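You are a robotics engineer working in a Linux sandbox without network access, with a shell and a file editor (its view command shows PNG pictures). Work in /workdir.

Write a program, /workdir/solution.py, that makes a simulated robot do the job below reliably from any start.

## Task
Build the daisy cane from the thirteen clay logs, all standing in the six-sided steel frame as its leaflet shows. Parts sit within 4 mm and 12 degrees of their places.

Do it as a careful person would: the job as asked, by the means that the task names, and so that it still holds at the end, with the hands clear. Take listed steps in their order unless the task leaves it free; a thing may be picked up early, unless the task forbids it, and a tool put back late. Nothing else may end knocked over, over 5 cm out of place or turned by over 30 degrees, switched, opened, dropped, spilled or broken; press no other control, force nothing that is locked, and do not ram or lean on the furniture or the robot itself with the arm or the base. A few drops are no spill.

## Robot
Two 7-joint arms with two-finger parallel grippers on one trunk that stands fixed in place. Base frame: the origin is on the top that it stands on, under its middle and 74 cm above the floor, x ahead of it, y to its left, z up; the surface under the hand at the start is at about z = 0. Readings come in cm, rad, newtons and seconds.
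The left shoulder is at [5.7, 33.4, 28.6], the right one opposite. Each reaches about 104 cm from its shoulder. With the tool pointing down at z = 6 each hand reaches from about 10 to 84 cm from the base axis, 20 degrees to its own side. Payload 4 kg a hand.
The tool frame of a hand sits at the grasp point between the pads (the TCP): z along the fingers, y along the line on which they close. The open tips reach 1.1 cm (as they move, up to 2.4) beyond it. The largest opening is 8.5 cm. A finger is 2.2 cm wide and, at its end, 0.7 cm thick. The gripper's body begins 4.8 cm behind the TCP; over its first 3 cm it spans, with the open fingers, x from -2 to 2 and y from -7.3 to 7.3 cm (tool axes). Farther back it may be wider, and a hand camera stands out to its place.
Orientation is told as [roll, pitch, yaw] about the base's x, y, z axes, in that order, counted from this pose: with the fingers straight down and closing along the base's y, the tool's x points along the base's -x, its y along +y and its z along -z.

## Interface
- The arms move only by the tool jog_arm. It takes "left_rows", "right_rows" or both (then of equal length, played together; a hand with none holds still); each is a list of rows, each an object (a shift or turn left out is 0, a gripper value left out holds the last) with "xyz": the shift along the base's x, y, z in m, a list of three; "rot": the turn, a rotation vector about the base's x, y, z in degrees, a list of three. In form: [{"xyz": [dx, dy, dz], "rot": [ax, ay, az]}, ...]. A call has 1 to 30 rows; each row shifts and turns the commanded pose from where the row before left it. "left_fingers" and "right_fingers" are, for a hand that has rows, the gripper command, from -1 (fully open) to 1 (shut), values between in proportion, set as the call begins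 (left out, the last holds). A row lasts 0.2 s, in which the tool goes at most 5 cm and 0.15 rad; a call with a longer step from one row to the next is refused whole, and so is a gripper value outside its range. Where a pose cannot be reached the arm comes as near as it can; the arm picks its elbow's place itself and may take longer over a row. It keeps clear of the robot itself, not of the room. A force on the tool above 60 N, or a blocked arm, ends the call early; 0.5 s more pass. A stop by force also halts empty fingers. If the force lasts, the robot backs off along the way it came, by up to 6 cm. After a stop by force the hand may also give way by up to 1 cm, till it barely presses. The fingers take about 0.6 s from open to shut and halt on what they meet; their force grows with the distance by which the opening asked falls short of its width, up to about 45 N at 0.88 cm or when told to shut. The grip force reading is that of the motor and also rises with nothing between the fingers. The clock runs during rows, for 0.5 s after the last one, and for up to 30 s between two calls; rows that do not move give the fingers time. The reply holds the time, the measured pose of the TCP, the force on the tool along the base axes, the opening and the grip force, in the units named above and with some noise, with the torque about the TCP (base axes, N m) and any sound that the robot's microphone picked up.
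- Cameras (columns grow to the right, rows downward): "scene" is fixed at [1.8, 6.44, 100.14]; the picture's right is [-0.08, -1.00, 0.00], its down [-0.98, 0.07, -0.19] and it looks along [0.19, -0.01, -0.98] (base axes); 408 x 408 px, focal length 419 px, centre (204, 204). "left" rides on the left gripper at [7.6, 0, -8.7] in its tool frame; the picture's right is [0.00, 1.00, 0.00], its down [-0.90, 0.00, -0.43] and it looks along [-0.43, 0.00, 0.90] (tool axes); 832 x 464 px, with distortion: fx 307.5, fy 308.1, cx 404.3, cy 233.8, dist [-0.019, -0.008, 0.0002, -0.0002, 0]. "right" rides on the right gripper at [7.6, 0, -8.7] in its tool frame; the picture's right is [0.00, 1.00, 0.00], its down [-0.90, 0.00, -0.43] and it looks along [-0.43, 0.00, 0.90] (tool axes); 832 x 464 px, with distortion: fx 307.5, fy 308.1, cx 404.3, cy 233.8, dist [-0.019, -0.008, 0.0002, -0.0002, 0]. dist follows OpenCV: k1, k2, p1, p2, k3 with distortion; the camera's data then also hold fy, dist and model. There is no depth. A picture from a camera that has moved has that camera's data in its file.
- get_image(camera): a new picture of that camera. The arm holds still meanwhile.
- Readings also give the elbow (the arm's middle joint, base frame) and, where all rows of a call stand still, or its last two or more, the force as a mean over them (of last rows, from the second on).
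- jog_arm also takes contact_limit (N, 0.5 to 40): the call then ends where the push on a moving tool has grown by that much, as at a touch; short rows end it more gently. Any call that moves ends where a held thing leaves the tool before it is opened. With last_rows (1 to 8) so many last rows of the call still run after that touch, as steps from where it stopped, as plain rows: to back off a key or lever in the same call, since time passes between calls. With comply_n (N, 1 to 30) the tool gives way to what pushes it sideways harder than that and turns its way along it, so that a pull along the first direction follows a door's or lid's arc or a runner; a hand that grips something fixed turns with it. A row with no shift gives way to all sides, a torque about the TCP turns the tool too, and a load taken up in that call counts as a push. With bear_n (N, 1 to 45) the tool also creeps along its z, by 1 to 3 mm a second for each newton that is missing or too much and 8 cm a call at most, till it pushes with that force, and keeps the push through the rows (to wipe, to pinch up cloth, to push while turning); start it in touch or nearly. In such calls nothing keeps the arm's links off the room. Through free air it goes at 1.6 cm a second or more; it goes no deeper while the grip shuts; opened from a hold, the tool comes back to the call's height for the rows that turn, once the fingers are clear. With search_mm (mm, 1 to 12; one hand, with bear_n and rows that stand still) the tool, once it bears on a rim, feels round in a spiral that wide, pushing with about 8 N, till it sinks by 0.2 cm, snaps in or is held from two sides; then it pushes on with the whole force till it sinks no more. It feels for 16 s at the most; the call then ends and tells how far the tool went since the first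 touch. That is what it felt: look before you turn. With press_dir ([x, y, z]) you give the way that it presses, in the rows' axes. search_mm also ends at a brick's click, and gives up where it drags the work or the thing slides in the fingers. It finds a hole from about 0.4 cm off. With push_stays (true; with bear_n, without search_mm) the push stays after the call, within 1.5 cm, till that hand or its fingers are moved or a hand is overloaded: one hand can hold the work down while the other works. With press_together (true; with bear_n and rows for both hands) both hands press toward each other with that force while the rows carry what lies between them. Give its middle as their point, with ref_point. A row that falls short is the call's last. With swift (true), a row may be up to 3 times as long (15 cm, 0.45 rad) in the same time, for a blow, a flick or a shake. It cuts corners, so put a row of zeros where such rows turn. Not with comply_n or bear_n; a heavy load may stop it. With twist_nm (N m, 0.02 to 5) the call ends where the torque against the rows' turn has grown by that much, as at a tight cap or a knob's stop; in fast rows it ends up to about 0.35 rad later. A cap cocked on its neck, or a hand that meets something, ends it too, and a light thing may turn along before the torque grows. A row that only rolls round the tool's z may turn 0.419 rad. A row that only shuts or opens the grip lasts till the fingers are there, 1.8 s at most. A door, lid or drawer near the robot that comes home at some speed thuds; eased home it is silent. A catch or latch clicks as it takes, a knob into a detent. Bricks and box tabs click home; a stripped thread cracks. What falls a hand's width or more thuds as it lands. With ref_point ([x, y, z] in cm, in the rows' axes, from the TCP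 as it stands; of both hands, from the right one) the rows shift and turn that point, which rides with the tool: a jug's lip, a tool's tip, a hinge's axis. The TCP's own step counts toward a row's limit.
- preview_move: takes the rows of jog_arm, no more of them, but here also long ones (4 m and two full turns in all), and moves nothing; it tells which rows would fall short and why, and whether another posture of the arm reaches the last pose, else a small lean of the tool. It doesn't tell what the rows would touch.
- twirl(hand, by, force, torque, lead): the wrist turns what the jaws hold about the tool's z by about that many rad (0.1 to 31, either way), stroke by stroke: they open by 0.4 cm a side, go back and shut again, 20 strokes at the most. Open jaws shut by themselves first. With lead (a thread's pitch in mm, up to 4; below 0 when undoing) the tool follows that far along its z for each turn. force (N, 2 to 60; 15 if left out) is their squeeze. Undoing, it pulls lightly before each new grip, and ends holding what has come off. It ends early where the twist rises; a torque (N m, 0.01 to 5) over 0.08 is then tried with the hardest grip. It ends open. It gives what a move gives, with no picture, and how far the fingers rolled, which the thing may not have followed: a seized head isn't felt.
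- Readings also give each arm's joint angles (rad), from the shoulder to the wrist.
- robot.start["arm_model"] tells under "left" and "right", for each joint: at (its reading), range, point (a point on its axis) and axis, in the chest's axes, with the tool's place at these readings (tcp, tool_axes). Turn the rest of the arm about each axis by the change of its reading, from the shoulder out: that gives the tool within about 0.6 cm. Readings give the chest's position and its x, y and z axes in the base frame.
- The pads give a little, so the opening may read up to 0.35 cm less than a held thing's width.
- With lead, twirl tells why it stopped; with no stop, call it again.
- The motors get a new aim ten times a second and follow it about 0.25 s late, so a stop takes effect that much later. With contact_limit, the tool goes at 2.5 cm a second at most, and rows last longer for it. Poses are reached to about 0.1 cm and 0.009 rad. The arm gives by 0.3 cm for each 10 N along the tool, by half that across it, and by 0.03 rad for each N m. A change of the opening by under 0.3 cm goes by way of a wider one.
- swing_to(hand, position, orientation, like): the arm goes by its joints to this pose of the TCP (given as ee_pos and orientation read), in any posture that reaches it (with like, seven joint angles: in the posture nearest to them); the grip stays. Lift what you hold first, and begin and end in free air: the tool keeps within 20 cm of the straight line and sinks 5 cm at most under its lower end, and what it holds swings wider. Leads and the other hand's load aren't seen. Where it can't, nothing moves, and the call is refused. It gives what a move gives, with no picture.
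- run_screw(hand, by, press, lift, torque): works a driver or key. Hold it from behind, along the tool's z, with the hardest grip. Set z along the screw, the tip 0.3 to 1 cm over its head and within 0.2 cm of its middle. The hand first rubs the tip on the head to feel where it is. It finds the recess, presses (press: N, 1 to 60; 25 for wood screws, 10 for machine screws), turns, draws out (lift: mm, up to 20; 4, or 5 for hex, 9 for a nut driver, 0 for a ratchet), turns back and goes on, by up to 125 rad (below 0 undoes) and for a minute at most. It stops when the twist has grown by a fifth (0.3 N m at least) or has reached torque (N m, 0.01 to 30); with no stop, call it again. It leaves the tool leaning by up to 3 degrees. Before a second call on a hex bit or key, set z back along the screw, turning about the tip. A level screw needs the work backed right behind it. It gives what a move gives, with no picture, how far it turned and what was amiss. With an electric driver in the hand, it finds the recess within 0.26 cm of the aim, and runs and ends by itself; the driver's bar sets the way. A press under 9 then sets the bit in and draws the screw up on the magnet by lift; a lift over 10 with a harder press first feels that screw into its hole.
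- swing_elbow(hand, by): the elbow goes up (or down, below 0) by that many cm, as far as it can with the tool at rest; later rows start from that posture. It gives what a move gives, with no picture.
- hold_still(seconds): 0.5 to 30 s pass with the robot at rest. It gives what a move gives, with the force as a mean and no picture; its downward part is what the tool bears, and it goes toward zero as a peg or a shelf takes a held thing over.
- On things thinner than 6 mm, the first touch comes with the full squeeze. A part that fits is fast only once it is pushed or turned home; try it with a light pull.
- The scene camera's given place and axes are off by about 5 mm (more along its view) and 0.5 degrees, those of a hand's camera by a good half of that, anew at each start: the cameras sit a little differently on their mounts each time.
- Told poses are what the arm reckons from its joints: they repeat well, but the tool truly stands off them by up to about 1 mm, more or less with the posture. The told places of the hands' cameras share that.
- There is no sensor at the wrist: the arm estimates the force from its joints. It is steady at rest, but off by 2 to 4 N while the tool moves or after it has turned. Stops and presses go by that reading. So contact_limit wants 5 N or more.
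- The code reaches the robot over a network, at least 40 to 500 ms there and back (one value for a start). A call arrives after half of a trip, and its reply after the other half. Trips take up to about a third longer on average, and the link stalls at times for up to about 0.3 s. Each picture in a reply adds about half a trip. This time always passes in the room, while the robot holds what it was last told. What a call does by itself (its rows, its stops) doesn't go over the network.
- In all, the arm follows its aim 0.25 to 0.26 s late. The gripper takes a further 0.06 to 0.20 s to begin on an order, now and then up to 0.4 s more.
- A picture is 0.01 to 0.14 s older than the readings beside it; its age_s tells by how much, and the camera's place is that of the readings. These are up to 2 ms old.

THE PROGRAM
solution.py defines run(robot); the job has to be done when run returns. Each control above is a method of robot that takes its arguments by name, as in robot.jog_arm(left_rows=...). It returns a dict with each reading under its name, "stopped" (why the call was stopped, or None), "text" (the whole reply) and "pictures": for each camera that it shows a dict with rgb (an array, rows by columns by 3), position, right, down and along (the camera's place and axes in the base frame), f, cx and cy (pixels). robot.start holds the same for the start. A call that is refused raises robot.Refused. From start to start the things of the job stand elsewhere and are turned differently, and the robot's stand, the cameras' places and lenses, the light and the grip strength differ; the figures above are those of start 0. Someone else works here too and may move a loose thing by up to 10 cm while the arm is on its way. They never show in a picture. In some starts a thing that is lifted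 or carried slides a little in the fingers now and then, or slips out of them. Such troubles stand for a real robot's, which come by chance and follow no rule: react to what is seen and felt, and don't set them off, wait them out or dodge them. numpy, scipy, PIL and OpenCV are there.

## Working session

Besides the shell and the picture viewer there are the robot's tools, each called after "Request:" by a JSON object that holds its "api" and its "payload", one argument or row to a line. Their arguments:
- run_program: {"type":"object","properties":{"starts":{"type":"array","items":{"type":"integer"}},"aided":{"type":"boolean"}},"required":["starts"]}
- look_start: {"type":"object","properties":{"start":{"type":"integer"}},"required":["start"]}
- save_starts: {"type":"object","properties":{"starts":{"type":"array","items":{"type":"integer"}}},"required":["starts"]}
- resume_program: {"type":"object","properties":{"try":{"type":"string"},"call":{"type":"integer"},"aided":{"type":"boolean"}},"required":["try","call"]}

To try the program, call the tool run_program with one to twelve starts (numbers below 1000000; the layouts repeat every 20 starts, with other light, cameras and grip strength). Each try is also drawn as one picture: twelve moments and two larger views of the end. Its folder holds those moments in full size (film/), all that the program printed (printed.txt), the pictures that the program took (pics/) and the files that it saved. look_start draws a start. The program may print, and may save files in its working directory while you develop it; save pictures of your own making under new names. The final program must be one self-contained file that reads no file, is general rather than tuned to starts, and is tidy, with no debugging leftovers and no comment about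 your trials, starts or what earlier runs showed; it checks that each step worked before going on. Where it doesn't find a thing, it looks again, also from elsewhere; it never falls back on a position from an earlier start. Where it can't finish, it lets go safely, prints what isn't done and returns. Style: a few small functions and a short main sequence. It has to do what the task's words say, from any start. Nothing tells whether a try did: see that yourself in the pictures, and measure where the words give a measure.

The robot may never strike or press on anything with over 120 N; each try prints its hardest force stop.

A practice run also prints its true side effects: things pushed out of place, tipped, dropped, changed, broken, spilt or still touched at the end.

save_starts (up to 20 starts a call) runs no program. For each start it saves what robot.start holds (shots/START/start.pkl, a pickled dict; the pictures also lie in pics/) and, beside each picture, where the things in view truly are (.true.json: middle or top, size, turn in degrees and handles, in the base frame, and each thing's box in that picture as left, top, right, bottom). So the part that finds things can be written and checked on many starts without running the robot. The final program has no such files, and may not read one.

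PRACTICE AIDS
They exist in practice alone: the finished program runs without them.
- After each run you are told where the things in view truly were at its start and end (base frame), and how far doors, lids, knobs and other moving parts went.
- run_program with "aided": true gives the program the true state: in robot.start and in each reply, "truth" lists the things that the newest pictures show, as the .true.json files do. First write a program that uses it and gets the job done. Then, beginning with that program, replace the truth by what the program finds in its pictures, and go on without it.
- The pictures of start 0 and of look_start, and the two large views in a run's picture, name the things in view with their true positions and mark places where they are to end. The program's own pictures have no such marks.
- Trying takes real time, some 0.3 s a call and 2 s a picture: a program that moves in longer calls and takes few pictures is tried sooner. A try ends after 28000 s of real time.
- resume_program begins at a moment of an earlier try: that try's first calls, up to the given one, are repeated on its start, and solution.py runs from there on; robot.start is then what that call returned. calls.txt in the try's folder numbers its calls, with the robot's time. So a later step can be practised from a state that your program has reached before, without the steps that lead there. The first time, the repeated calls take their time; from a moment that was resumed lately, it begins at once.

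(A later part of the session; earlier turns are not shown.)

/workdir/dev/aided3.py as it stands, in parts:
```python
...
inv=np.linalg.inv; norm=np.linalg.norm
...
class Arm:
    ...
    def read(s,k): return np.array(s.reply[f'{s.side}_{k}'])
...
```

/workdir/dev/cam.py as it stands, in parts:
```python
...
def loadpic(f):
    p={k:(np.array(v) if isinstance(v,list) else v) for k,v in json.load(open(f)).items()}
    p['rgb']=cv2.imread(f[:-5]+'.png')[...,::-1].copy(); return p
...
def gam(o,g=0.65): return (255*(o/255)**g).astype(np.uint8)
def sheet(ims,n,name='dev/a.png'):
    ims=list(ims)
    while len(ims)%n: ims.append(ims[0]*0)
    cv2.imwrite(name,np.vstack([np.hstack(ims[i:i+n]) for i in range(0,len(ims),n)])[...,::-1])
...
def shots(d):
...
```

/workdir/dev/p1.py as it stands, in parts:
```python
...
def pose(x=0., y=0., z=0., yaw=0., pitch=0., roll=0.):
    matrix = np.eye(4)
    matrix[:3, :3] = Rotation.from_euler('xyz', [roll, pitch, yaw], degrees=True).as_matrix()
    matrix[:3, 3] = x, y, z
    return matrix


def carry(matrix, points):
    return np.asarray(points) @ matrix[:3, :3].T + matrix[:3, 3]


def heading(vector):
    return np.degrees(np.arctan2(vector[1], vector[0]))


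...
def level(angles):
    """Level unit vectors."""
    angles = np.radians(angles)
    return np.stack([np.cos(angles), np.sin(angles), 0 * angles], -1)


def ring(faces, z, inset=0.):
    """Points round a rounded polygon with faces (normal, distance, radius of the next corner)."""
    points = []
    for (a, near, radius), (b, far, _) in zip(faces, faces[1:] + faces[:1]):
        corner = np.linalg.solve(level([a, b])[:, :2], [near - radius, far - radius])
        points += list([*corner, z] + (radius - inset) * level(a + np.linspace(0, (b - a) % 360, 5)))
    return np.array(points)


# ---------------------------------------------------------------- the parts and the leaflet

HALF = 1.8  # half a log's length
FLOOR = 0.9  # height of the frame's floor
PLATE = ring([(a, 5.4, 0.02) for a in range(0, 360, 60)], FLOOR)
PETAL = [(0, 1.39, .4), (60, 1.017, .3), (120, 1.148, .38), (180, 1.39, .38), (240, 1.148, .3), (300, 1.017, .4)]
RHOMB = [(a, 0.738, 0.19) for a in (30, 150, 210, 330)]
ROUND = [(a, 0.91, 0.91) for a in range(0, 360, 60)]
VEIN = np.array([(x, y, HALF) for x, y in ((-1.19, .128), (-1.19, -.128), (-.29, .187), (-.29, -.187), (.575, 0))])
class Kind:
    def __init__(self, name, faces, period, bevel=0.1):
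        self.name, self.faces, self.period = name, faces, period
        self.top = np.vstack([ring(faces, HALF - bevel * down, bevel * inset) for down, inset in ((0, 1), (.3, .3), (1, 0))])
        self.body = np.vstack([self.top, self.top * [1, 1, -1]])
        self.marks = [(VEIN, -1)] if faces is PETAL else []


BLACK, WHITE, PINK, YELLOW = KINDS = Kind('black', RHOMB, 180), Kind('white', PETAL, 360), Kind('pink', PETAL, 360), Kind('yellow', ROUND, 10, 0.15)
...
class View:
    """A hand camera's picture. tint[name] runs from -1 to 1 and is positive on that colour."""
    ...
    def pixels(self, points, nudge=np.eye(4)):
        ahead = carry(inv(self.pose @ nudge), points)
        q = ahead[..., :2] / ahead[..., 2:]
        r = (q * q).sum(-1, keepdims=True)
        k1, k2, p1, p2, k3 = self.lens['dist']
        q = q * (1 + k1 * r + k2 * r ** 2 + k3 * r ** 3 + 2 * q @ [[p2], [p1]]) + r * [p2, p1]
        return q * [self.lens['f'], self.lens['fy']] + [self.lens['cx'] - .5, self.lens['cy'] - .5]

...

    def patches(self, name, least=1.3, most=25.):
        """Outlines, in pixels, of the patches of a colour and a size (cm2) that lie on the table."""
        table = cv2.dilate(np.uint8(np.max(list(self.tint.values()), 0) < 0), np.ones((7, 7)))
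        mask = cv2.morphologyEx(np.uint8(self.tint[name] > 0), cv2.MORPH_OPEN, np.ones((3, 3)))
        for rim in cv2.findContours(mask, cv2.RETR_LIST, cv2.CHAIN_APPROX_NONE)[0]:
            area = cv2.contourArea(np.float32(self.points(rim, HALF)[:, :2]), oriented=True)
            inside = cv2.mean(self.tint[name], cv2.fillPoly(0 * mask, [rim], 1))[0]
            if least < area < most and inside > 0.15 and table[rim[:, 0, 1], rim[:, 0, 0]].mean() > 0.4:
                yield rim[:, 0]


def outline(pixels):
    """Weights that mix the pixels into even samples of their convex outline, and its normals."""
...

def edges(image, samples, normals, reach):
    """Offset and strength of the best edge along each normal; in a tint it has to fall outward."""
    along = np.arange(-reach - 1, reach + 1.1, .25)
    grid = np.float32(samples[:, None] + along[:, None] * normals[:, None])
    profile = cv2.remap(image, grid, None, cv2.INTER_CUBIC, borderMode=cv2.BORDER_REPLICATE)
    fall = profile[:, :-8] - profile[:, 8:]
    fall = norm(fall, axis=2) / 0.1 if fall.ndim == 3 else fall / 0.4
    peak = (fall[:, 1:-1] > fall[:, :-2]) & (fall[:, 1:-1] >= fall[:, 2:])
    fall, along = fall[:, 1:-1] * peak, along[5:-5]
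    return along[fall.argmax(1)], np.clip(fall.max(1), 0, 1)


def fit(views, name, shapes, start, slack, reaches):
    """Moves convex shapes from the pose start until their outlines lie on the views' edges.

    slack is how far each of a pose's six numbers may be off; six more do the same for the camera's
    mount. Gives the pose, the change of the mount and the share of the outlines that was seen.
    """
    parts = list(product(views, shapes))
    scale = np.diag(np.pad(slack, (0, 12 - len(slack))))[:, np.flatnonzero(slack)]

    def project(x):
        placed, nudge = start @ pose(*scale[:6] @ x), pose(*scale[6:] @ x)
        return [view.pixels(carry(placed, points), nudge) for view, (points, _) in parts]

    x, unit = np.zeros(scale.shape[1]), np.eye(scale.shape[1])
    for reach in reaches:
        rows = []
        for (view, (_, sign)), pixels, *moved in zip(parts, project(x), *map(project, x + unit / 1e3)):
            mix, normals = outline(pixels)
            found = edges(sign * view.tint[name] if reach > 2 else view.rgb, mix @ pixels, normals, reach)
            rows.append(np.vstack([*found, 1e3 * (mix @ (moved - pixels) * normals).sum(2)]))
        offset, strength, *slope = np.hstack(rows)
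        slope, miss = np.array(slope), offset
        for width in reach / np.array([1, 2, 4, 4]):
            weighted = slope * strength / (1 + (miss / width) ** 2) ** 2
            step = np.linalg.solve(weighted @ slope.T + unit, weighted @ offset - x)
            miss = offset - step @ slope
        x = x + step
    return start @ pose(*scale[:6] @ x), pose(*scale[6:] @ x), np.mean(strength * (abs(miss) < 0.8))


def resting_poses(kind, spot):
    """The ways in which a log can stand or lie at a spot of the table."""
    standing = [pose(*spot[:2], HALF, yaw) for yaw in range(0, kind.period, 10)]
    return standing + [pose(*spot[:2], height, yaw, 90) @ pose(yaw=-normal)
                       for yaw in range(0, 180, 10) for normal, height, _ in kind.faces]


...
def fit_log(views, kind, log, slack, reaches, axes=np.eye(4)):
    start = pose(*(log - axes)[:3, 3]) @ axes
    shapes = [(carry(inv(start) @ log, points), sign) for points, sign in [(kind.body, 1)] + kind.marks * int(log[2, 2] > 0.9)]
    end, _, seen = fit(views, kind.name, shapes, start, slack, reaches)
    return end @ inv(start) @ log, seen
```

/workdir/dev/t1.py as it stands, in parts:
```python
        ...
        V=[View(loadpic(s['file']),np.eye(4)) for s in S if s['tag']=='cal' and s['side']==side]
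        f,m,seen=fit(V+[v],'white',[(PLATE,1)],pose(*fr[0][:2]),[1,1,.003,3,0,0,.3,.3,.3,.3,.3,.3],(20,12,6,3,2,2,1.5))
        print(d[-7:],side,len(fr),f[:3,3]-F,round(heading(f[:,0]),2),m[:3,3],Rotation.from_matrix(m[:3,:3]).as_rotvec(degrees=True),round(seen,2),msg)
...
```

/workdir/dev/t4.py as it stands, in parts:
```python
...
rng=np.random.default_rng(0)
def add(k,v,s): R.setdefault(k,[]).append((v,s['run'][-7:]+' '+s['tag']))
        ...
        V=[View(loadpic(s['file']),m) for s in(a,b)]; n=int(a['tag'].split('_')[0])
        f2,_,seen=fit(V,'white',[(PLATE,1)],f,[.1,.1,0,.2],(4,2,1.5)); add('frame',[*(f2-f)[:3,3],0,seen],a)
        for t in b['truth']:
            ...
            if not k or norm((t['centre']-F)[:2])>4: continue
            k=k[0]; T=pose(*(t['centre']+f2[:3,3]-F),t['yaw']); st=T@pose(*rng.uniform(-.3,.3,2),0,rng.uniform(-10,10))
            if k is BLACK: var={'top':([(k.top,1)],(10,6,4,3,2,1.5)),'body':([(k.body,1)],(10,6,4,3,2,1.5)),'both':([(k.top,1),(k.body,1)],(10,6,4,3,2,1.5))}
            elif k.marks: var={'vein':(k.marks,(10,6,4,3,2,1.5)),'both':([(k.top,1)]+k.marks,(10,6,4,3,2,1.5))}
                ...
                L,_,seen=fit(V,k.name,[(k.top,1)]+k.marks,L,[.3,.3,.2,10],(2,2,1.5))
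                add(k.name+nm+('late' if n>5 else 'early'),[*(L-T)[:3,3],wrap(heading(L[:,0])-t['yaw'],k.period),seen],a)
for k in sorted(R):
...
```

```bash
cd /workdir; python - <<'EOF'
s=open('dev/p1.py').read()
a=s.index('def ring('); b=s.index('# ---------------------------------------------------------------- the parts')
s=s[:a]+'''def rim(faces, z, bevel=0.1):
    """Points on the rounded top edge of a prism with faces (normal, distance, next corner's radius)."""
    points = []
    for (a, near, radius), (b, far, _) in zip(faces, faces[1:] + faces[:1]):
        corner = np.linalg.solve(level([a, b])[:, :2], [near - radius, far - radius])
        arc = level(a + np.linspace(0, (b - a) % 360, 5))
        points += [[*corner, z - bevel * down] + (radius - bevel * inset) * arc
                   for down, inset in ((0, 1), (.3, .3), (1, 0))]
    return np.vstack(points)


'''+s[b:]
s=s.replace("PLATE = ring([(a, 5.4, 0.02) for a in range(0, 360, 60)], FLOOR)","PLATE = rim([(a, 5.39, 0.12) for a in range(0, 360, 60)], FLOOR, 0.12)")
s=s.replace("np.vstack([ring(faces, HALF - bevel * down, bevel * inset) for down, inset in ((0, 1), (.3, .3), (1, 0))])","rim(faces, HALF, bevel)")
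s=s.replace("PETAL = [(0, 1.39, .4), (60, 1.017, .3), (120, 1.148, .38), (180, 1.39, .38), (240, 1.148, .3), (300, 1.017, .4)]","PETAL = [(0, 1.38, .4), (60, 1.01, .3), (120, 1.14, .38), (180, 1.38, .38), (240, 1.14, .3), (300, 1.01, .4)]").replace("0.738","0.725").replace("0.91, 0.91","0.905, 0.905")
open('dev/p1.py','w').write(s)
EOF
python dev/t1.py | cut -c1-90; python dev/t4.py | cut -c1-100 & python dev/t3.py | cut -c1-110; wait
```

```text
start10 right 1 [-0.05  0.07  0.  ] -0.41 [-0.01  0.13 -0.3 ] [-0.18 -0.03 -0.02] 0.87  ex
start10 left 2 [-0.06  0.05  0.  ] -0.0 [ 0.05 -0.12 -0.19] [-0.37 -0.05 -0.03] 0.83  extr
start11 right 2 [ 0.07 -0.06  0.  ] -0.21 [-0.13  0.08 -0.28] [-0.15 -0.25  0.29] 0.9  ext
start11 left 2 [0.06 0.06 0.  ] -0.38 [-0.11  0.12 -0.25] [ 0.   -0.27  0.1 ] 0.85  extra 
start12 right 3 [0.1  0.07 0.  ] -0.09 [-0.01 -0.04 -0.02] [ 0.05 -0.2  -0.1 ] 0.84  extra
start12 left 2 [-0.01  0.08  0.  ] -0.11 [-0.39 -0.34 -0.23] [-0.25  0.12 -0.19] 0.83  ext
start13 right 2 [-0.06 -0.15  0.  ] -0.29 [ 0.38 -0.33 -0.17] [-0.1   0.01  0.16] 0.85  ex
start13 left 2 [-0.02  0.01  0.  ] 0.03 [-0.16 -0.03  0.49] [-0.36 -0.26 -0.25] 0.83  extr
start16 right 2 [-0.08  0.09  0.  ] -0.0 [ 0.01 -0.31 -0.27] [-0.06  0.15  0.1 ] 0.79  ext
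start16 left 2 [ 0.05 -0.01  0.  ] -0.03 [-0.05  0.32 -0.32] [ 0.2  -0.05  0.1 ] 0.81  ext
start17 right 2 [-0.14 -0.04  0.  ] -0.69 [ 0.25 -0.23  0.1 ] [0.21 0.06 0.2 ] 0.86  extra
start17 left 2 [0.03 0.07 0.  ] -0.04 [-0.04  0.21 -0.56] [ 0.01 -0.08  0.08] 0.84  extra 
_start8 right 5 [ 0.06 -0.07  0.  ] -0.25 [0.07 0.14 0.51] [ 0.05  0.03 -0.08] 0.85  extra
_start8 left 1 [0.02 0.03 0.  ] 0.42 [-0.06 -0.11 -0.68] [-0.29  0.19 -0.18] 0.83  extra b
_start9 right 3 [-0.05 -0.03  0.  ] 0.05 [-0.12 -0.3  -0.78] [ 0.05 -0.11 -0.1 ] 0.87  ext
_start9 left 2 [ 0.02 -0.01  0.  ] 0.05 [ 0.06 -0.02 -0.3 ] [ 0.01  0.11 -0.14] 0.79  extr
blackbodyearly 75 bad 0 med [ 0.01  0.01 -0.02  0.1   0.7 ] sd [0.04 0.04 0.06 1.26 0.09] seen 0.53 
blackbodylate 200 bad 15 med [-0.    0.03  0.02  0.34  0.7 ] sd [0.05 0.05 0.07 1.71 0.12] seen 0.4 
blackbothearly 75 bad 0 med [ 0.01  0.01 -0.02  0.06  0.7 ] sd [0.04 0.04 0.06 1.24 0.09] seen 0.52 
blackbothlate 200 bad 17 med [-0.    0.03  0.02  0.31  0.7 ] sd [0.05 0.05 0.07 1.81 0.12] seen 0.4 
blacktopearly 75 bad 1 med [ 0.01  0.02 -0.02  0.03  0.7 ] sd [0.03 0.04 0.06 1.24 0.09] seen 0.54 [
blacktoplate 200 bad 25 med [-0.    0.03  0.03  0.31  0.69] sd [0.06 0.06 0.07 1.98 0.12] seen 0.42 
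frame 55 bad 0 med [ 0.01 -0.01  0.    0.    0.73] sd [0.02 0.03 0.   0.   0.08] seen 0.55 []
pinkbothlate 34 bad 0 med [ 0.02 -0.    0.    0.16  0.83] sd [0.04 0.04 0.05 0.6  0.06] seen 0.61 []
pinkveinlate 34 bad 0 med [ 0.02 -0.    0.    0.19  0.82] sd [0.04 0.04 0.05 0.58 0.06] seen 0.62 []
whitebothlate 88 bad 10 med [ 0.01  0.02  0.01 -0.14  0.88] sd [0.04 0.05 0.05 0.88 0.11] seen 0.39 
whiteveinlate 88 bad 0 med [ 0.01  0.02  0.01 -0.12  0.89] sd [0.04 0.04 0.05 0.62 0.07] seen 0.61 [
yellowtoplate 6 bad 0 med [ 0.02  0.03 -0.03 -1.37  0.82] sd [0.02 0.03 0.06 3.19 0.07] seen 0.63 []
gripblack 47 med [ 0.01  0.03 -0.04  0.25 -0.03  0.81] sd [0.06 0.13 0.06 0.41 0.47 0.19] min [-0.16 -0.24 -0.
grippink 23 med [-0.01  0.03 -0.05  0.26 -0.24  0.88] sd [0.06 0.05 0.03 0.46 0.31 0.04] min [-0.11 -0.07 -0.1
gripwhite 24 med [ 0.    0.04 -0.07  0.2   0.11  0.8 ] sd [0.07 0.06 0.03 0.36 0.35 0.05] min [-0.11 -0.11 -0.
gripyellow 7 med [-0.02  0.04 -0.02  0.06 -0.42  0.83] sd [0.03 0.06 0.03 0.41 0.31 0.06] min [-0.08 -0.08 -0.
lookblack 48 med [  0.02   0.03  -0.07   1.   321.24] sd [ 0.08  0.06  0.59  0.03 51.58] min [ -0.17  -0.13  -
lookpink 23 med [  0.01   0.01  -0.26   0.95 730.56] sd [ 0.07  0.06  0.75  0.02 27.68] min [ -0.12  -0.12  -2
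lookwhite 24 med [ -0.04   0.02   0.09   0.98 830.44] sd [ 0.09  0.07  0.57  0.01 28.54] min [ -0.16  -0.12  -
lookyellow 8 med [ -0.03   0.04  -0.87   0.88 342.07] sd [ 0.05  0.04  2.62  0.07 16.52] min [ -0.12  -0.01  -
overblack 47 med [ 0.01  0.05  0.03  0.42 -0.21  0.53] sd [0.07 0.18 0.09 1.44 0.77 0.22] min [-0.14 -0.34 -0.
      start10 3_over [-0.1   0.16  0.44 -7.38 -1.6   0.22]
      start17 1_over [-0.14  0.12  0.24 -4.45  2.3   0.53]
overpink 21 med [-0.03 -0.   -0.04  0.17 -0.18  0.86] sd [0.06 0.07 0.04 0.5  0.63 0.05] min [-0.1  -0.12 -0.1
      start10 10_over [-0.02 -0.03 -0.04 -0.66 -2.17  0.87]
overwhite 24 med [ 0.02  0.01 -0.04 -0.03  0.44  0.87] sd [0.08 0.08 0.05 0.35 1.18 0.05] min [-0.2  -0.11 -0.
      start10 6_over [-0.2   0.06  0.06 -0.55  5.09  0.84]
      start11 8_over [-0.02 -0.05  0.08 -0.12  2.97  0.86]
overyellow 7 med [-0.05  0.06 -0.03 -0.4   0.31  0.83] sd [0.06 0.05 0.04 0.43 0.25 0.09] min [-0.15 -0.02 -0.
preblack 47 med [-0.04  0.04 -0.05  0.98] sd [0.07 0.07 0.64 0.04] min [-0.17 -0.18 -1.13  0.83] max [0.11 0.1
prepink 23 med [-0.01  0.04 -0.15  0.97] sd [0.06 0.05 0.43 0.03] min [-0.17 -0.11 -0.77  0.88] max [0.07 0.13
prewhite 24 med [-0.08  0.01 -0.16  0.89] sd [0.08 0.06 0.61 0.06] min [-0.16 -0.1  -0.98  0.77] max [0.13 0.1
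preyellow 7 med [-0.09  0.05  0.58  0.99] sd [0.05 0.04 0.74 0.02] min [-0.12 -0.03 -1.19  0.95] max [0.04 0.0
scale 16 med [-0.01 -0.26] sd [0.09 0.34] min [-0.16 -0.78] max [0.13 0.51]
[[ 0.05  0.01 -0.11 -0.11 -0.13 -0.16  0.04  0.07  0.08 -0.11 -0.03  0.13 -0.05 -0.04  0.06  0.05]
 [-0.3  -0.19 -0.28 -0.25 -0.02 -0.23 -0.17  0.49 -0.27 -0.32  0.1  -0.56  0.51 -0.68 -0.78 -0.3 ]]
```

```bash
cd /workdir; python - <<'EOF'
s=open('dev/p1.py').read()
s=s.replace("rim([(a, 5.39, 0.12) for a in range(0, 360, 60)], FLOOR, 0.12)","rim([(a, 5.38, 0.1) for a in range(0, 360, 60)], FLOOR, 0.07)")
s=s.replace('''    def patches(''','''    def blank(self, points):
        """Takes a convex thing out of the tints."""
        for tint in self.tint.values():
            cv2.fillConvexPoly(tint, cv2.convexHull(np.int32(self.pixels(points) + .5)), -1)

    def patches(''')
open('dev/p1.py','w').write(s)
EOF
python dev/t1.py >/dev/null; cat > dev/t5.py <<'EOF'
import sys; sys.path.insert(0,'dev')
from cam import *
from p1 import *
np.set_printoptions(precision=2,suppress=True,linewidth=170)
CAL=pickle.load(open('dev/cal.pkl','rb'))
KI=[BLACK]*6+[WHITE]*3+[PINK]*3+[YELLOW]
R=[]
for (d,side),(f,m,F) in CAL.items():
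    S=[s for s in shots(d) if s['side']==side]
    for s in S:
        tag=s['tag'].split('_')[-1]
        if tag not in('grip','over'): continue
        k=KI[int(s['tag'].split('_')[0])]; H=pose(*s['state']['ee_pos'],*np.degrees(s['state']['orientation'])[::-1]); p=H[:3,3]
        t=[t for t in s['truth'] if k.name in t['name'] and norm((t['centre']-p)[:2])<.6]
        if not t or k is not BLACK: continue
        t=t[0]; T=pose(*t['centre'],t['yaw'])
        if tag=='grip': G=pose(0,0,-3.2,round(heading((inv(H)@T)[:,0])/30)*30); continue
        pic=loadpic(s['file']); v=View(pic,m); w=s['state']['grip_width']
        for sg in(1,-1): v.blank(carry(H,list(product((-1.2,1.2),(sg*(w/2+.1),sg*3),(-2.5,1.4)))))
        L,seen=fit_log([v],k,H@G,[.01,0,.1,0,1.5,0],(18,12,8,4,3),H)
        L,seen=fit_log([v],k,L,[.02,.02,.05,1,1,.1],(3,2,1.5),H)
        e=inv(H)@L
        im=cv2.resize(gam(pic['rgb'][200:330,364:444],.5),None,fx=3.5,fy=3.5,interpolation=cv2.INTER_CUBIC); px=v.pixels(carry(L,k.body))
        for q in (outline(px)[0]@px)[::2]: cv2.circle(im,tuple(((q-[364,200]+.5)*3.5-.5).round().astype(int)),1,(255,0,0),-1)
        R.append((np.array([*(inv(H)@(L-T))[:3,3],np.degrees(np.arccos(L[2,2]))-t['tilt'],np.degrees(e[0,2]),seen]),t['tilt'],d[-7:]+s['tag'],im))
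v=np.array([r[0] for r in R]); print(np.median(v,0),v.std(0),v.min(0),v.max(0))
R.sort(key=lambda r:-r[1]-abs(r[0][3]))
for r in R[:6]: print(r[:3])
sheet([r[3] for r in R[:6]],6)
EOF
python dev/t5.py
```

```text
[-0.01  0.03 -0.03  0.49 -0.43  0.74] [0.05 0.05 0.11 1.41 1.18 0.16] [-0.15 -0.06 -0.22 -5.4  -3.6   0.35] [0.16 0.11 0.19 3.35 3.34 0.95]
(array([ 0.16, -0.02,  0.09, -5.4 , -3.6 ,  0.63]), 9, 'start103_over')
(array([ 0.04,  0.06, -0.05, -3.42,  3.34,  0.79]), 7, 'start171_over')
(array([-0.15, -0.01,  0.16, -2.42,  0.56,  0.87]), 3, 'start132_over')
(array([-0.01, -0.02,  0.12,  3.35, -3.35,  0.49]), 0, 'start163_over')
(array([-0.05,  0.03,  0.14,  2.09, -1.96,  0.79]), 0, '_start92_over')
(array([ 0.06, -0.06,  0.11,  2.03, -2.03,  0.72]), 0, 'start121_over')
```

View /workdir/dev/a.png

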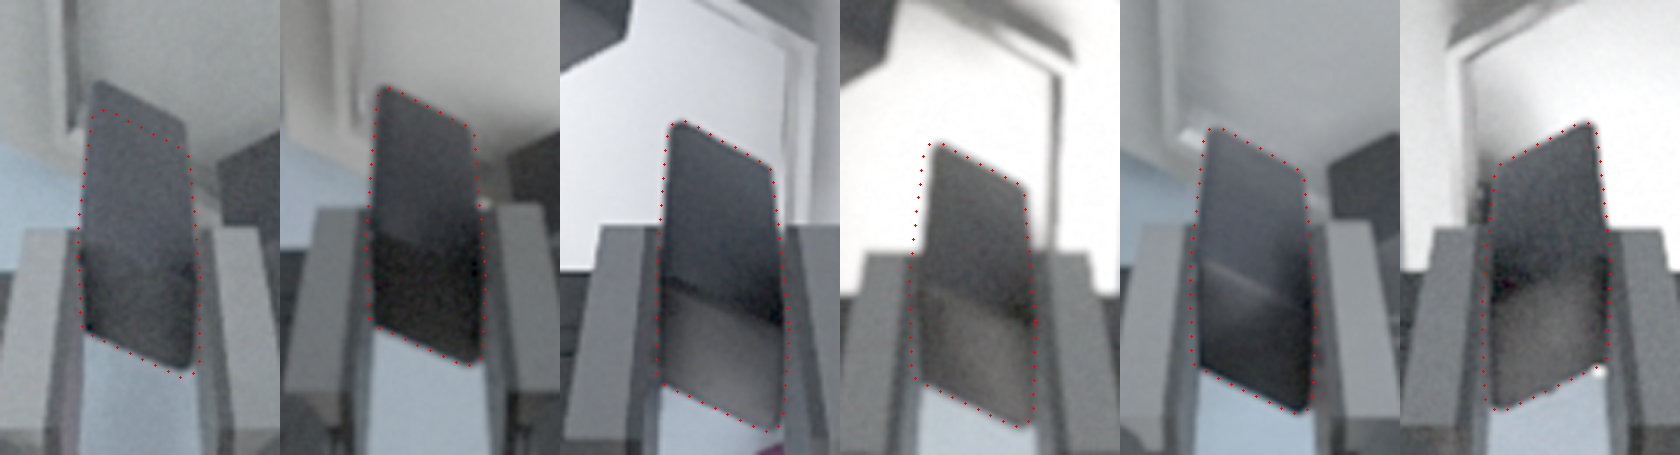

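```bash
cd /workdir; python - <<'EOF'
s=open('dev/p1.py').read()
s=s.replace("if reach > 2 else","if name and reach > 2 else")
open('dev/p1.py','w').write(s)
s=open('dev/t5.py').read()
a=s.index("        for sg in(1,-1)"); b=s.index("        e=inv(H)@L")
s=s[:a]+'''        out=[]
        for dz,pi in product((0,.3,.6),(0,-4,4,-8,8)):
            st=H@pose(0,0,-2-dz,0,pi); rel=pose(z=2)@G
            end,_,seen=fit([v],None,[(carry(rel,q),1) for q in [k.body,k.top]+[VEIN]*len(k.marks)],st,[.03,.01,.05,.5,2,0],(3,3,2,1.5))
            out.append((seen,end@rel))
        seen,L=max(out,key=lambda o:o[0]); gain=seen-out[0][0]
'''+s[b:]
s=s.replace("if not t or k is not BLACK","if not t").replace("pose(0,0,-3.2,","pose(0,0,{BLACK:-3.2,WHITE:-3.4}.get(k,-3.6),").replace(",seen]),t['tilt']",",seen,gain,KINDS.index(k)]),t['tilt']-4*(k is WHITE)")
s=s.replace("print(np.median(v,0),v.std(0),v.min(0),v.max(0))","\nfor i in range(4): u=v[v[:,-1]==i,:-1]; print(np.median(u,0),u.std(0),u.min(0),u.max(0))")
open('dev/t5.py','w').write(s)
EOF
time python dev/t5.py
```

```text
[-0.    0.02 -0.02  0.61  0.28  0.63  0.01] [0.05 0.04 0.1  1.98 2.03 0.16 0.09] [-0.16 -0.06 -0.32 -6.4  -1.97  0.35  0.  ] [0.1  0.09 0.13 6.76 7.02 0.92 0.51]
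[0.02 0.01 0.02 0.07 0.57 0.61 0.01] [0.13 0.04 0.18 1.62 2.98 0.13 0.09] [-0.25 -0.11 -0.6  -1.05 -6.27  0.33  0.  ] [0.24 0.08 0.2  5.16 7.27 0.81 0.39]
[-0.01  0.04 -0.07  0.81  0.47  0.6   0.01] [0.12 0.06 0.15 2.34 2.83 0.14 0.05] [-0.15 -0.1  -0.45 -2.11 -8.    0.34  0.  ] [0.3  0.14 0.2  8.03 4.4  0.81 0.14]
[-0.01  0.01 -0.04  0.31  0.58  0.6   0.02] [0.09 0.02 0.11 2.8  3.11 0.16 0.06] [-0.1  -0.02 -0.26 -0.8  -8.14  0.36  0.  ] [0.18 0.05 0.04 7.94 1.55 0.85 0.13]
(array([ 0.05,  0.07, -0.32, -6.4 , -0.8 ,  0.59,  0.39,  0.  ]), 7, 'start171_over')
(array([ 0.01, -0.01, -0.02, -1.96,  7.02,  0.71,  0.51,  0.  ]), 9, 'start103_over')
(array([ 0.29,  0.12, -0.19,  8.03, -8.  ,  0.45,  0.07,  2.  ]), 0, '_start911_over')
(array([ 0.18,  0.01, -0.  ,  7.94, -8.14,  0.4 ,  0.02,  3.  ]), 0, 'start1712_over')
(array([ 0.3 ,  0.02, -0.33,  7.05, -7.14,  0.41,  0.13,  2.  ]), 0, 'start1710_over')
(array([-0.11,  0.07,  0.06,  6.76,  6.52,  0.44,  0.07,  0.  ]), 0, 'start174_over')
real	0m20.646s
user	0m20.680s
sys	0m0.148s
```

```bash
cd /workdir; python - <<'EOF'
s=open('dev/p1.py').read()
a=s.index("def edges("); b=s.index("def resting_poses")
s=s[:a]+'''def edges(view, tint, samples, normals, reach):
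    """How much like an edge each quarter pixel along each normal is; best where the tint falls."""
    along = np.arange(-reach - 1, reach + 1.1, .25)
    grid = np.float32(samples[:, None] + along[:, None] * normals[:, None])
    rgb, tint = (cv2.remap(image, grid, None, cv2.INTER_CUBIC, borderValue=(np.nan,) * 3) for image in (view.rgb, tint))
    step, fall = np.nan_to_num(norm(rgb[:, :-8] - rgb[:, 8:], axis=2)), np.nan_to_num(tint[:, :-8] - tint[:, 8:])
    peak = np.pad((step[:, 1:-1] > step[:, :-2]) & (step[:, 1:-1] >= step[:, 2:]), ((0, 0), (1, 1)))
    strength = peak * np.clip(step / 0.08 - 0.3, 0, 1) * np.clip(0.6 + 2 * fall, 0.3, 1)
    bell = np.exp(-0.5 * (along / (0.6 + reach / 20)) ** 2)
    return np.minimum(cv2.filter2D(strength, -1, bell[None], borderType=cv2.BORDER_CONSTANT), 1)


def maximise(score, size, spread):
    """Differential evolution, begun with a cloud round zero."""
    random = np.random.default_rng(0)
    cloud = random.normal(size=(3000, size)) * np.linspace(0, 1.5 * spread, 3000)[:, None]
    for _ in range(4 * size):
        best = cloud[np.argsort(-score(cloud))[:40]]
        a, b, c = random.choice(best, (3, 200))
        cloud = np.vstack([best, a + 0.6 * (b - c)])
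    return best[0]


def fit(views, name, shapes, start, slack, reaches):
    """Moves convex shapes from the pose start until their outlines lie on the views' edges.

    slack is how far each of a pose's six numbers may be off; six more do the same for the camera's
    mount. Gives the pose, the change of the mount and the share of the outlines that was seen.
    """
    parts = list(product(views, shapes))
    scale = np.diag(np.pad(slack, (0, 12 - len(slack))))[:, np.flatnonzero(slack)]

    def project(x):
        placed, nudge = start @ pose(*scale[:6] @ x), pose(*scale[6:] @ x)
        return [view.pixels(carry(placed, points), nudge) for view, (points, _) in parts]

    def seen(steps):
        shift = np.clip(steps @ slopes, -reach, reach)
        return profiles[np.arange(len(profiles)), np.int32(4 * (shift + reach) + .5)].mean(-1)

    x = np.zeros(scale.shape[1])
    for reach in reaches:
        profiles, slopes = [], []
        for (view, (_, sign)), pixels, *moved in zip(parts, project(x), *map(project, x + np.eye(len(x)) / 1e3)):
            mix, normals = outline(pixels)
            profiles.append(edges(view, sign * view.tint[name], mix @ pixels, normals, reach))
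            slopes.append(1e3 * (mix @ (moved - pixels) * normals).sum(2))
        profiles, slopes = np.vstack(profiles), np.hstack(slopes)
        step = maximise(lambda steps: seen(steps) - PRIOR * ((x + steps) ** 2).sum(1) / len(profiles), len(x), reach / reaches[0])
        x = x + step
    return start @ pose(*scale[:6] @ x), pose(*scale[6:] @ x), seen(step)

PRIOR=1.

'''+s[b:]
open('dev/p1.py','w').write(s)
s=open('dev/t5.py').read()
a=s.index("        out=[]"); b=s.index("        e=inv(H)@L")
s=s[:a]+'''        st=H@pose(0,0,-2); rel=pose(z=2)@G; gain=0
        end,_,seen=fit([v],k.name,[(carry(rel,q),sg) for q,sg in [(k.body,1),(k.top,0)]+k.marks],st,[.1,.04,.3,1,5,.5],(24,8,3))
        L=end@rel
'''+s[b:]
open('dev/t5.py','w').write(s)
EOF
sed -i 's/(20,12,6,3,2,2,1.5)/(30,12,4,3)/' dev/t1.py; time python dev/t1.py | cut -c1-90;  time python dev/t5.py
```

```text
start10 right 1 [-0.04  0.06  0.  ] -0.41 [-0.01  0.18 -0.29] [-0.09 -0.04 -0.03] 0.84  ex
start10 left 2 [-0.05  0.05 -0.  ] -0.04 [ 0.02 -0.02 -0.19] [-0.16  0.01  0.05] 0.8  extr
start11 right 2 [ 0.08 -0.06  0.  ] 0.17 [-0.19  0.1  -0.3 ] [-0.12 -0.08  0.2 ] 0.84  ext
start11 left 2 [0.06 0.05 0.  ] -0.16 [-0.12  0.17 -0.26] [ 0.07 -0.2  -0.  ] 0.83  extra 
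start12 right 3 [0.1  0.07 0.  ] 0.03 [-0.07 -0.01 -0.03] [ 0.09 -0.04  0.  ] 0.82  extra 
start12 left 2 [0.   0.08 0.  ] -0.16 [-0.34 -0.3  -0.23] [-0.18 -0.03 -0.08] 0.83  extra 
start13 right 2 [-0.06 -0.15  0.  ] -0.14 [ 0.35 -0.29 -0.17] [-0.02  0.07  0.19] 0.83  ex
start13 left 2 [-0.01  0.01  0.  ] -0.02 [-0.18  0.09  0.5 ] [-0.03 -0.25 -0.07] 0.82  ext
start16 right 2 [-0.08  0.09 -0.  ] 0.06 [ 0.02 -0.27 -0.26] [ 0.04  0.16 -0.04] 0.78  ext
start16 left 2 [ 0.04 -0.   -0.  ] -0.05 [-0.07  0.3  -0.32] [ 0.13 -0.    0.12] 0.79  ext
start17 right 2 [-0.12 -0.04  0.  ] -0.45 [ 0.22 -0.2   0.08] [0.23 0.18 0.03] 0.82  extra
start17 left 2 [ 0.03  0.05 -0.  ] 0.1 [-0.05  0.22 -0.54] [ 0.01 -0.05 -0.05] 0.81  extra
_start8 right 5 [ 0.06 -0.07  0.  ] -0.03 [0.05 0.14 0.51] [ 0.03  0.1  -0.11] 0.81  extra
_start8 left 1 [0.02 0.03 0.01] 0.46 [-0.05 -0.07 -0.66] [-0.2   0.14 -0.04] 0.81  extra b
_start9 right 3 [-0.05 -0.02 -0.  ] -0.11 [-0.14 -0.27 -0.78] [ 0.12 -0.05 -0.06] 0.84  ex
_start9 left 2 [ 0.02 -0.01  0.  ] -0.02 [-0.03  0.02 -0.32] [0.08 0.34 0.02] 0.78  extra 
[ 0.09  0.02 -0.15  0.76  0.85  0.61  0.  ] [0.06 0.07 0.08 0.94 1.25 0.03 0.  ] [-0.02 -0.16 -0.32 -2.53 -1.    0.55  0.  ] [0.25 0.16 0.02 2.44 7.45 0.69 0.  ]
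[ 0.1  -0.01 -0.13  0.19  1.46  0.64  0.  ] [0.08 0.07 0.06 0.46 1.36 0.03 0.  ] [-0.09 -0.12 -0.27 -1.06 -0.58  0.59  0.  ] [ 0.22  0.12 -0.02  0.98  6.75  0.69  0.  ]
[ 0.06 -0.01 -0.13  0.91  1.17  0.7   0.  ] [0.06 0.07 0.06 0.86 0.76 0.03 0.  ] [-0.05 -0.13 -0.26 -1.48 -1.33  0.63  0.  ] [ 0.19  0.1  -0.05  2.1   2.16  0.76  0.  ]
[-0.02  0.04 -0.04 -0.1   0.61  0.69  0.  ] [0.05 0.05 0.06 0.69 0.41 0.04 0.  ] [-0.11 -0.01 -0.15 -0.78  0.07  0.6   0.  ] [0.06 0.13 0.07 1.31 1.42 0.74 0.  ]
(array([ 0.01, -0.05,  0.  , -1.52,  7.45,  0.63,  0.  ,  0.  ]), 9, 'start103_over')
(array([ 0.01,  0.05, -0.04, -2.53,  4.22,  0.57,  0.  ,  0.  ]), 7, 'start171_over')
(array([ 0.06, -0.02, -0.17, -1.48, -1.33,  0.67,  0.  ,  2.  ]), 3, 'start1010_over')
(array([-0.08,  0.04, -0.04,  0.91,  6.75,  0.64,  0.  ,  1.  ]), 3, 'start106_over')
(array([-0.02, -0.02,  0.02, -0.2 ,  2.78,  0.64,  0.  ,  0.  ]), 3, 'start132_over')
(array([ 0.07,  0.01, -0.31,  2.44,  2.41,  0.58,  0.  ,  0.  ]), 0, 'start124_over')
real	0m18.636s
user	0m30.127s
sys	0m1.524s

real	0m12.072s
user	0m23.371s
sys	0m0.223s
```

```bash
cd /workdir; python - <<'EOF'
s=open('dev/p1.py').read()
s=s.replace('''        points += [[*corner, z - bevel * down] + (radius - bevel * inset) * arc
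                   for down, inset in ((0, 1), (.3, .3), (1, 0))]
    return np.vstack(points)''','''        points.append([[*corner, z - bevel * down] + (radius - bevel * inset) * arc
                       for down, inset in ((0, 1), (.3, .3), (1, 0))])
    return np.hstack(points)''')
s=s.replace("PLATE = rim([(a, 5.38, 0.1) for a in range(0, 360, 60)], FLOOR, 0.07)","PLATE = np.vstack(rim([(a, 5.38, 0.1) for a in range(0, 360, 60)], FLOOR, 0.07))")
s=s.replace('''        self.top = rim(faces, HALF, bevel)
        self.body = np.vstack([self.top, self.top * [1, 1, -1]])''','''        rings = rim(faces, HALF, bevel)
        self.top, self.body = rings[1], np.vstack([*rings, *rings * [1, 1, -1]])''')
open('dev/p1.py','w').write(s)
s=open('dev/t4.py').read()
a=s.index("            if k is BLACK: var"); b=s.index("                add(k.name+nm")
s=s[:a]+'''            var={'top':[(k.top,1)]+k.marks}
            for nm,sh in var.items():
                L,_,seen=fit(V,k.name,sh,st,[.3,.3,.1,10],(20,5,3))
'''+s[b:]
s=s.replace("(4,2,1.5)","(6,3)").replace("uniform(-.3,.3,2),0,rng.uniform(-10,10)","uniform(-.4,.4,2),0,rng.uniform(-15,15)")
open('dev/t4.py','w').write(s)
EOF
export OMP_NUM_THREADS=1; time python dev/t5.py & time python dev/t4.py; wait
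```

```text
[ 0.03  0.03 -0.07  0.29  0.05  0.62  0.  ] [0.06 0.07 0.08 0.72 1.51 0.04 0.  ] [-0.06 -0.16 -0.24 -1.61 -1.19  0.56  0.  ] [0.2  0.15 0.1  1.77 8.1  0.71 0.  ]
[ 0.05  0.   -0.05  0.    0.55  0.65  0.  ] [0.08 0.07 0.07 0.38 1.4  0.03 0.  ] [-0.15 -0.12 -0.23 -0.96 -1.08  0.6   0.  ] [0.13 0.13 0.09 0.94 6.45 0.71 0.  ]
[ 0.03  0.   -0.08  0.21  0.16  0.71  0.  ] [0.06 0.07 0.04 0.58 0.62 0.03 0.  ] [-0.07 -0.12 -0.16 -1.58 -1.23  0.66  0.  ] [ 0.17  0.1  -0.01  0.98  1.76  0.77  0.  ]
[-0.11  0.05  0.12  1.02 -0.64  0.66  0.  ] [0.09 0.06 0.19 1.26 2.05 0.05 0.  ] [-0.19 -0.02 -0.31 -0.37 -1.92  0.58  0.  ] [0.11 0.14 0.21 3.58 3.69 0.75 0.  ]
(array([ 0.02, -0.05, -0.02, -0.86,  8.1 ,  0.65,  0.  ,  0.  ]), 9, 'start103_over')
(array([ 0.02,  0.05, -0.06, -1.61,  5.11,  0.63,  0.  ,  0.  ]), 7, 'start171_over')
(array([ 0.05, -0.02, -0.16, -1.58, -1.23,  0.66,  0.  ,  2.  ]), 3, 'start1010_over')
(array([-0.06, -0.03,  0.09, -1.22,  1.74,  0.64,  0.  ,  0.  ]), 3, 'start132_over')
(array([ 0.11,  0.09, -0.31,  3.58,  3.69,  0.71,  0.  ,  3.  ]), 0, 'start1612_over')
(array([-0.13,  0.04,  0.03,  0.54,  6.45,  0.65,  0.  ,  1.  ]), 3, 'start106_over')
blacktopearly 75 bad 0 med [ 0.01  0.01  0.05 -0.04  0.64] sd [0.04 0.03 0.06 0.86 0.07] seen 0.47 []
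blacktoplate 200 bad 8 med [-0.    0.02  0.05  0.39  0.63] sd [0.06 0.05 0.08 1.63 0.09] seen 0.39 [0.49 0.5  0.55 0.66]
frame 55 bad 0 med [ 0.   -0.01  0.    0.    0.68] sd [0.01 0.03 0.   0.   0.06] seen 0.59 []
pinktoplate 34 bad 0 med [0.01 0.01 0.02 0.01 0.73] sd [0.03 0.03 0.04 0.53 0.03] seen 0.66 []
whitetoplate 88 bad 0 med [ 0.01  0.02  0.04 -0.19  0.71] sd [0.04 0.04 0.04 0.48 0.06] seen 0.6 []
yellowtoplate 6 bad 0 med [0.01 0.07 0.02 1.36 0.67] sd [0.03 0.03 0.05 3.38 0.06] seen 0.53 []
real	0m10.519s
user	0m10.280s
sys	0m0.167s

real	0m30.158s
user	0m39.989s
sys	0m0.511s
```

```bash
cd /workdir; cat > dev/t6.py <<'EOF'
import sys; sys.path.insert(0,'dev')
from cam import *
from p1 import *
np.set_printoptions(precision=2,suppress=True,linewidth=170)
CAL=pickle.load(open('dev/cal.pkl','rb'))
plan=[(BLACK,d,3.555) for d in (30,-30,-90,-150,150,90)]+[(WHITE,d,2.41) for d in (60,-60,180)]+[(PINK,d,2.41) for d in (0,120,-120)]+[(YELLOW,0,0)]
def work(item):
    (d,side),(f,m,F)=item; R=[]
    S=[s for s in shots(d) if s['side']==side]
    for a,b in list(zip(S,S[1:])):
        if not a['tag'].endswith('insa'): continue
        V=[View(loadpic(s['file']),m) for s in(a,b)]; n=int(a['tag'].split('_')[0])
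        for k,deg,r in plan[:n+3]:
            st=f@pose(yaw=deg)@pose(r,0,2.7)
            t=[t for t in b['truth'] if k.name in t['name'] and norm(t['centre']-st[:3,3])<1]
            sh=[(k.top,1)]+k.marks
            L,_,seen=fit(V,k.name,sh,st,[.3,.3,.1,10],(20,5,3))
            cov=[np.mean([sg*cv2.remap(v.tint[k.name],np.float32(v.pixels(carry(L,.7*q+.3*q.mean(0))))[None],None,1).mean() for v in V]) for q,sg in sh]
            e=norm(L[:2,3]-(t[0]['centre']+f[:3,3]-F)[:2]) if t else 0
            R.append((k.name,bool(t),[seen,cov[0],cov[-1],L[2,3]-2.7,e,norm((L-st)[:2,3])],d[-7:]+a['tag'],deg))
    return R
import multiprocessing as mp
R=sum(mp.Pool(2).map(work,list(CAL.items())),[])
for k in KINDS:
    for pres in(True,False):
        v=np.array([r[2] for r in R if r[:2]==(k.name,pres)]); print(k.name,pres,len(v)); print(np.percentile(v,[0,2,50,98,100],axis=0).T.round(2).tolist())
for r in R:
    if r[1] and r[2][4]>.2: print(r[3:],np.array(r[2]))
EOF
time OMP_NUM_THREADS=1 python dev/t6.py
```

```text
black True 467
[[0.39, 0.46, 0.63, 0.77, 0.82], [0.59, 0.65, 0.88, 1.0, 1.0], [0.59, 0.65, 0.88, 1.0, 1.0], [-0.23, -0.1, 0.05, 0.21, 0.28], [0.0, 0.01, 0.06, 0.17, 0.21], [0.0, 0.02, 0.08, 0.35, 0.58]]
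black False 79
[[0.27, 0.28, 0.4, 0.53, 0.55], [-0.84, -0.82, -0.55, -0.11, -0.08], [-0.84, -0.82, -0.55, -0.11, -0.08], [-0.14, -0.12, -0.03, 0.11, 0.16], [0.0, 0.0, 0.0, 0.0, 0.0], [0.01, 0.04, 0.43, 0.88, 1.02]]
white True 132
[[0.55, 0.61, 0.7, 0.84, 0.85], [0.97, 0.97, 0.99, 0.99, 1.0], [0.79, 0.88, 0.97, 1.0, 1.0], [-0.09, -0.03, 0.04, 0.12, 0.13], [0.01, 0.01, 0.05, 0.11, 0.13], [0.02, 0.02, 0.1, 0.23, 0.25]]
white False 46
[[0.15, 0.17, 0.23, 0.31, 0.32], [0.27, 0.33, 0.86, 0.99, 1.0], [-1.0, -1.0, -0.95, -0.64, -0.62], [-0.21, -0.19, 0.01, 0.09, 0.13], [0.0, 0.0, 0.0, 0.0, 0.0], [0.1, 0.1, 0.3, 0.84, 0.88]]
pink True 57
[[0.64, 0.66, 0.73, 0.81, 0.81], [0.9, 0.91, 0.96, 0.98, 0.98], [0.59, 0.6, 0.66, 0.71, 0.72], [-0.06, -0.04, 0.03, 0.1, 0.1], [0.01, 0.01, 0.05, 0.12, 0.13], [0.02, 0.02, 0.11, 0.24, 0.32]]
pink False 51
[[0.2, 0.2, 0.25, 0.32, 0.33], [-0.99, -0.98, -0.96, -0.92, -0.9], [0.86, 0.9, 0.95, 0.99, 0.99], [-0.09, -0.07, 0.0, 0.14, 0.17], [0.0, 0.0, 0.0, 0.0, 0.0], [0.02, 0.06, 0.26, 0.77, 0.79]]
yellow True 7
[[0.54, 0.54, 0.68, 0.73, 0.74], [0.7, 0.71, 0.79, 0.84, 0.84], [0.7, 0.71, 0.79, 0.84, 0.84], [-0.01, -0.01, 0.04, 0.14, 0.14], [0.05, 0.05, 0.07, 0.12, 0.13], [0.05, 0.05, 0.12, 0.16, 0.17]]
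yellow False 13
[[0.21, 0.21, 0.25, 0.28, 0.28], [-0.94, -0.94, -0.9, -0.76, -0.75], [-0.94, -0.94, -0.9, -0.76, -0.75], [-0.1, -0.09, 0.02, 0.06, 0.07], [0.0, 0.0, 0.0, 0.0, 0.0], [0.18, 0.18, 0.38, 0.53, 0.55]]
('start127_insa', 90) [0.55 0.75 0.75 0.04 0.21 0.28]
('start1311_insa', -150) [0.52 0.86 0.86 0.09 0.2  0.23]
real	0m29.100s
user	0m54.374s
sys	0m0.319s
```

```bash
cd /workdir; cat > dev/t7.py <<'EOF'
import sys; sys.path.insert(0,'dev')
from cam import *
from p1 import *
np.set_printoptions(precision=2,suppress=True,linewidth=170)
CAL=pickle.load(open('dev/cal.pkl','rb'))
def work(item):
    (d,side),(f,m,F)=item; R=[]
    s=[s for s in shots(d) if s['side']==side][0]; v=View(loadpic(s['file']),m)
    table = cv2.dilate(np.uint8(np.max(list(v.tint.values()), 0) < 0), np.ones((7, 7)))
    for k in KINDS:
        T=[np.array(t['centre']) for t in s['truth'] if k.name in t['name']]
        for r in v.patches(k.name):
            p=v.points(r,HALF).mean(0); ok=min([norm(p-t) for t in T]+[9])<1.2
            (_,sz,_)=cv2.minAreaRect(np.float32(v.points(r,HALF)[:,:2]))
            R.append((k.name,ok,[table[r[:,1],r[:,0]].mean(),min(sz),max(sz),cv2.contourArea(r)/cv2.contourArea(cv2.convexHull(r)),cv2.contourArea(np.float32(v.points(r,HALF)[:,:2]))],p[:2].round()))
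    return R
R=sum(map(work,list(CAL.items())),[])
for k in KINDS:
    v=np.array([r[2] for r in R if r[:2]==(k.name,True)]); print(k.name,len(v),v.min(0),v.max(0))
for r in R:
    if not r[1] and r[2][0]>.55: print(r[0],np.array(r[2]),r[3])
print(sum(not r[1] for r in R))
im=cv2.imread('runs/011_start13/film.png'); print(im.shape); cv2.imwrite('dev/a.png',im[:im.shape[0]//4])
EOF
python dev/t7.py
```

```text
black 96 [1.   0.79 1.57 0.89 1.37] [1.   2.45 4.64 0.99 8.41]
white 46 [1.   2.39 2.84 0.87 5.36] [1.   2.99 4.89 0.98 8.64]
pink 47 [0.71 2.18 2.5  0.8  4.04] [1.   2.9  5.5  0.98 9.57]
yellow 15 [0.78 1.54 1.6  0.94 2.19] [1.   1.72 4.38 0.99 6.1 ]
black [0.8  0.56 6.87 0.91 3.16] [  8. -63.]
white [ 0.56  2.29  7.85  0.97 12.65] [ 4. -0.]
black [0.81 2.04 8.1  0.5  5.18] [ 73. -59.]
black [0.71 1.08 1.62 0.92 1.34] [46. 78.]
black [0.7  1.03 2.13 0.95 1.44] [ 33. -35.]
white [ 0.86  3.03  7.54  0.95 18.74] [46. 81.]
white [0.94 1.97 8.12 0.79 7.97] [ 5. 39.]
black [ 0.57  2.36  9.29  0.77 10.59] [69. 64.]
black [0.71 1.34 2.11 0.89 1.93] [31.  9.]
white [ 0.65  2.61 12.76  0.89 16.86] [60. 66.]
white [ 0.56  1.97  7.5   0.97 11.37] [ 4. -0.]
black [ 0.79  2.32 10.17  0.43  6.28] [ 69. -53.]
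black [ 0.57  2.42  6.3   0.93 11.17] [ 5. -1.]
white [0.78 1.66 2.5  0.96 3.34] [41. 83.]
white [ 0.56  2.27  7.66  0.97 12.98] [4. 0.]
black [0.61 1.97 8.62 0.82 8.6 ] [69. 65.]
black [0.7  0.54 7.69 0.88 3.47] [  8. -58.]
white [ 0.7   2.38 11.5   0.91 14.93] [61. 66.]
white [ 0.58  2.27  8.39  0.98 14.63] [ 4. -0.]
black [0.68 0.97 2.3  0.91 1.48] [ 18. -25.]
white [0.77 1.42 2.47 0.98 3.07] [41. 83.]
white [ 0.57  2.26  8.25  0.97 14.19] [4. 0.]
black [0.69 0.99 4.18 0.94 2.97] [69. 67.]
black [0.81 0.74 7.93 0.8  3.62] [ 54. -53.]
black [0.77 1.9  1.93 0.96 3.04] [32. 19.]
black [0.79 1.6  1.88 0.88 2.15] [19.  5.]
black [0.95 0.51 4.96 0.83 1.76] [  5. -53.]
white [ 0.58  2.74  8.46  0.96 16.28] [ 4. -0.]
black [0.7  1.22 1.59 0.97 1.41] [ 24. -18.]
black [0.71 1.05 1.52 0.97 1.34] [19.  5.]
black [0.58 1.79 4.87 0.91 6.05] [ 5. -1.]
white [0.57 1.8  7.26 0.97 9.1 ] [4. 0.]
black [ 0.59  1.2  16.22  0.81 12.94] [ 59. -63.]
black [0.64 1.48 4.74 0.78 4.29] [ 7. 28.]
black [ 0.63  0.92 11.29  0.86  7.16] [  8. -63.]
white [1.   1.47 2.73 0.46 1.36] [ 47. -11.]
black [0.62 1.55 4.38 0.86 4.45] [ 9. 29.]
black [0.56 2.9  4.81 0.93 9.79] [ 4. -2.]
white [ 0.87  3.02  8.13  0.97 20.82] [46. 82.]
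white [ 0.59  2.91  8.64  0.97 18.46] [4. 0.]
black [ 0.56  3.51 12.31  0.65 16.32] [69. 64.]
black [0.69 1.06 2.   0.92 1.56] [ 19. -17.]
black [0.79 1.36 2.15 0.94 2.15] [10.  6.]
black [0.62 1.78 5.62 0.72 5.18] [ 8. 28.]
black [0.63 0.82 8.62 0.81 4.82] [  7. -58.]
white [ 0.58  2.57  8.41  0.98 16.48] [ 4. -0.]
black [0.8  0.81 7.47 0.77 4.18] [  9. -57.]
black [0.66 1.5  4.75 0.82 4.37] [ 8. 28.]
white [0.78 2.15 2.64 0.99 4.93] [41. 84.]
white [ 0.58  2.6   8.33  0.97 15.96] [4. 0.]
black [0.6  1.71 7.29 0.84 6.81] [74. 67.]
black [0.7  1.53 1.64 0.97 1.91] [12.  5.]
black [0.63 1.92 5.99 0.76 6.49] [ 8. 28.]
white [1.   2.11 2.27 0.4  1.64] [12.  6.]
white [ 0.56  1.95  7.42  0.97 10.48] [ 5. -0.]
black [0.57 2.64 2.78 0.95 6.3 ] [40. 61.]
black [0.68 1.44 5.71 0.82 5.01] [ 8. 28.]
black [0.55 1.03 9.75 0.84 7.4 ] [  7. -53.]
black [ 0.57  2.64  6.19  0.89 10.74] [ 4. -1.]
white [ 0.58  2.75  8.48  0.98 17.41] [4. 0.]
black [0.62 1.6  5.12 0.81 5.4 ] [ 8. 28.]
black [0.56 0.89 9.61 0.89 6.14] [  6. -58.]
white [ 0.55  3.22  8.7   0.97 21.15] [ 4. -0.]
black [0.61 2.34 2.45 0.95 4.89] [40. 56.]
black [0.7  1.36 4.42 0.86 3.72] [ 8. 28.]
black [0.65 1.18 9.43 0.79 7.1 ] [  7. -57.]
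black [0.57 2.73 4.93 0.94 9.17] [ 4. -2.]
white [0.82 2.65 3.5  0.97 7.43] [46. 84.]
white [ 0.58  2.74  8.6   0.98 17.2 ] [4. 0.]
99
(1000, 1280, 3)
```

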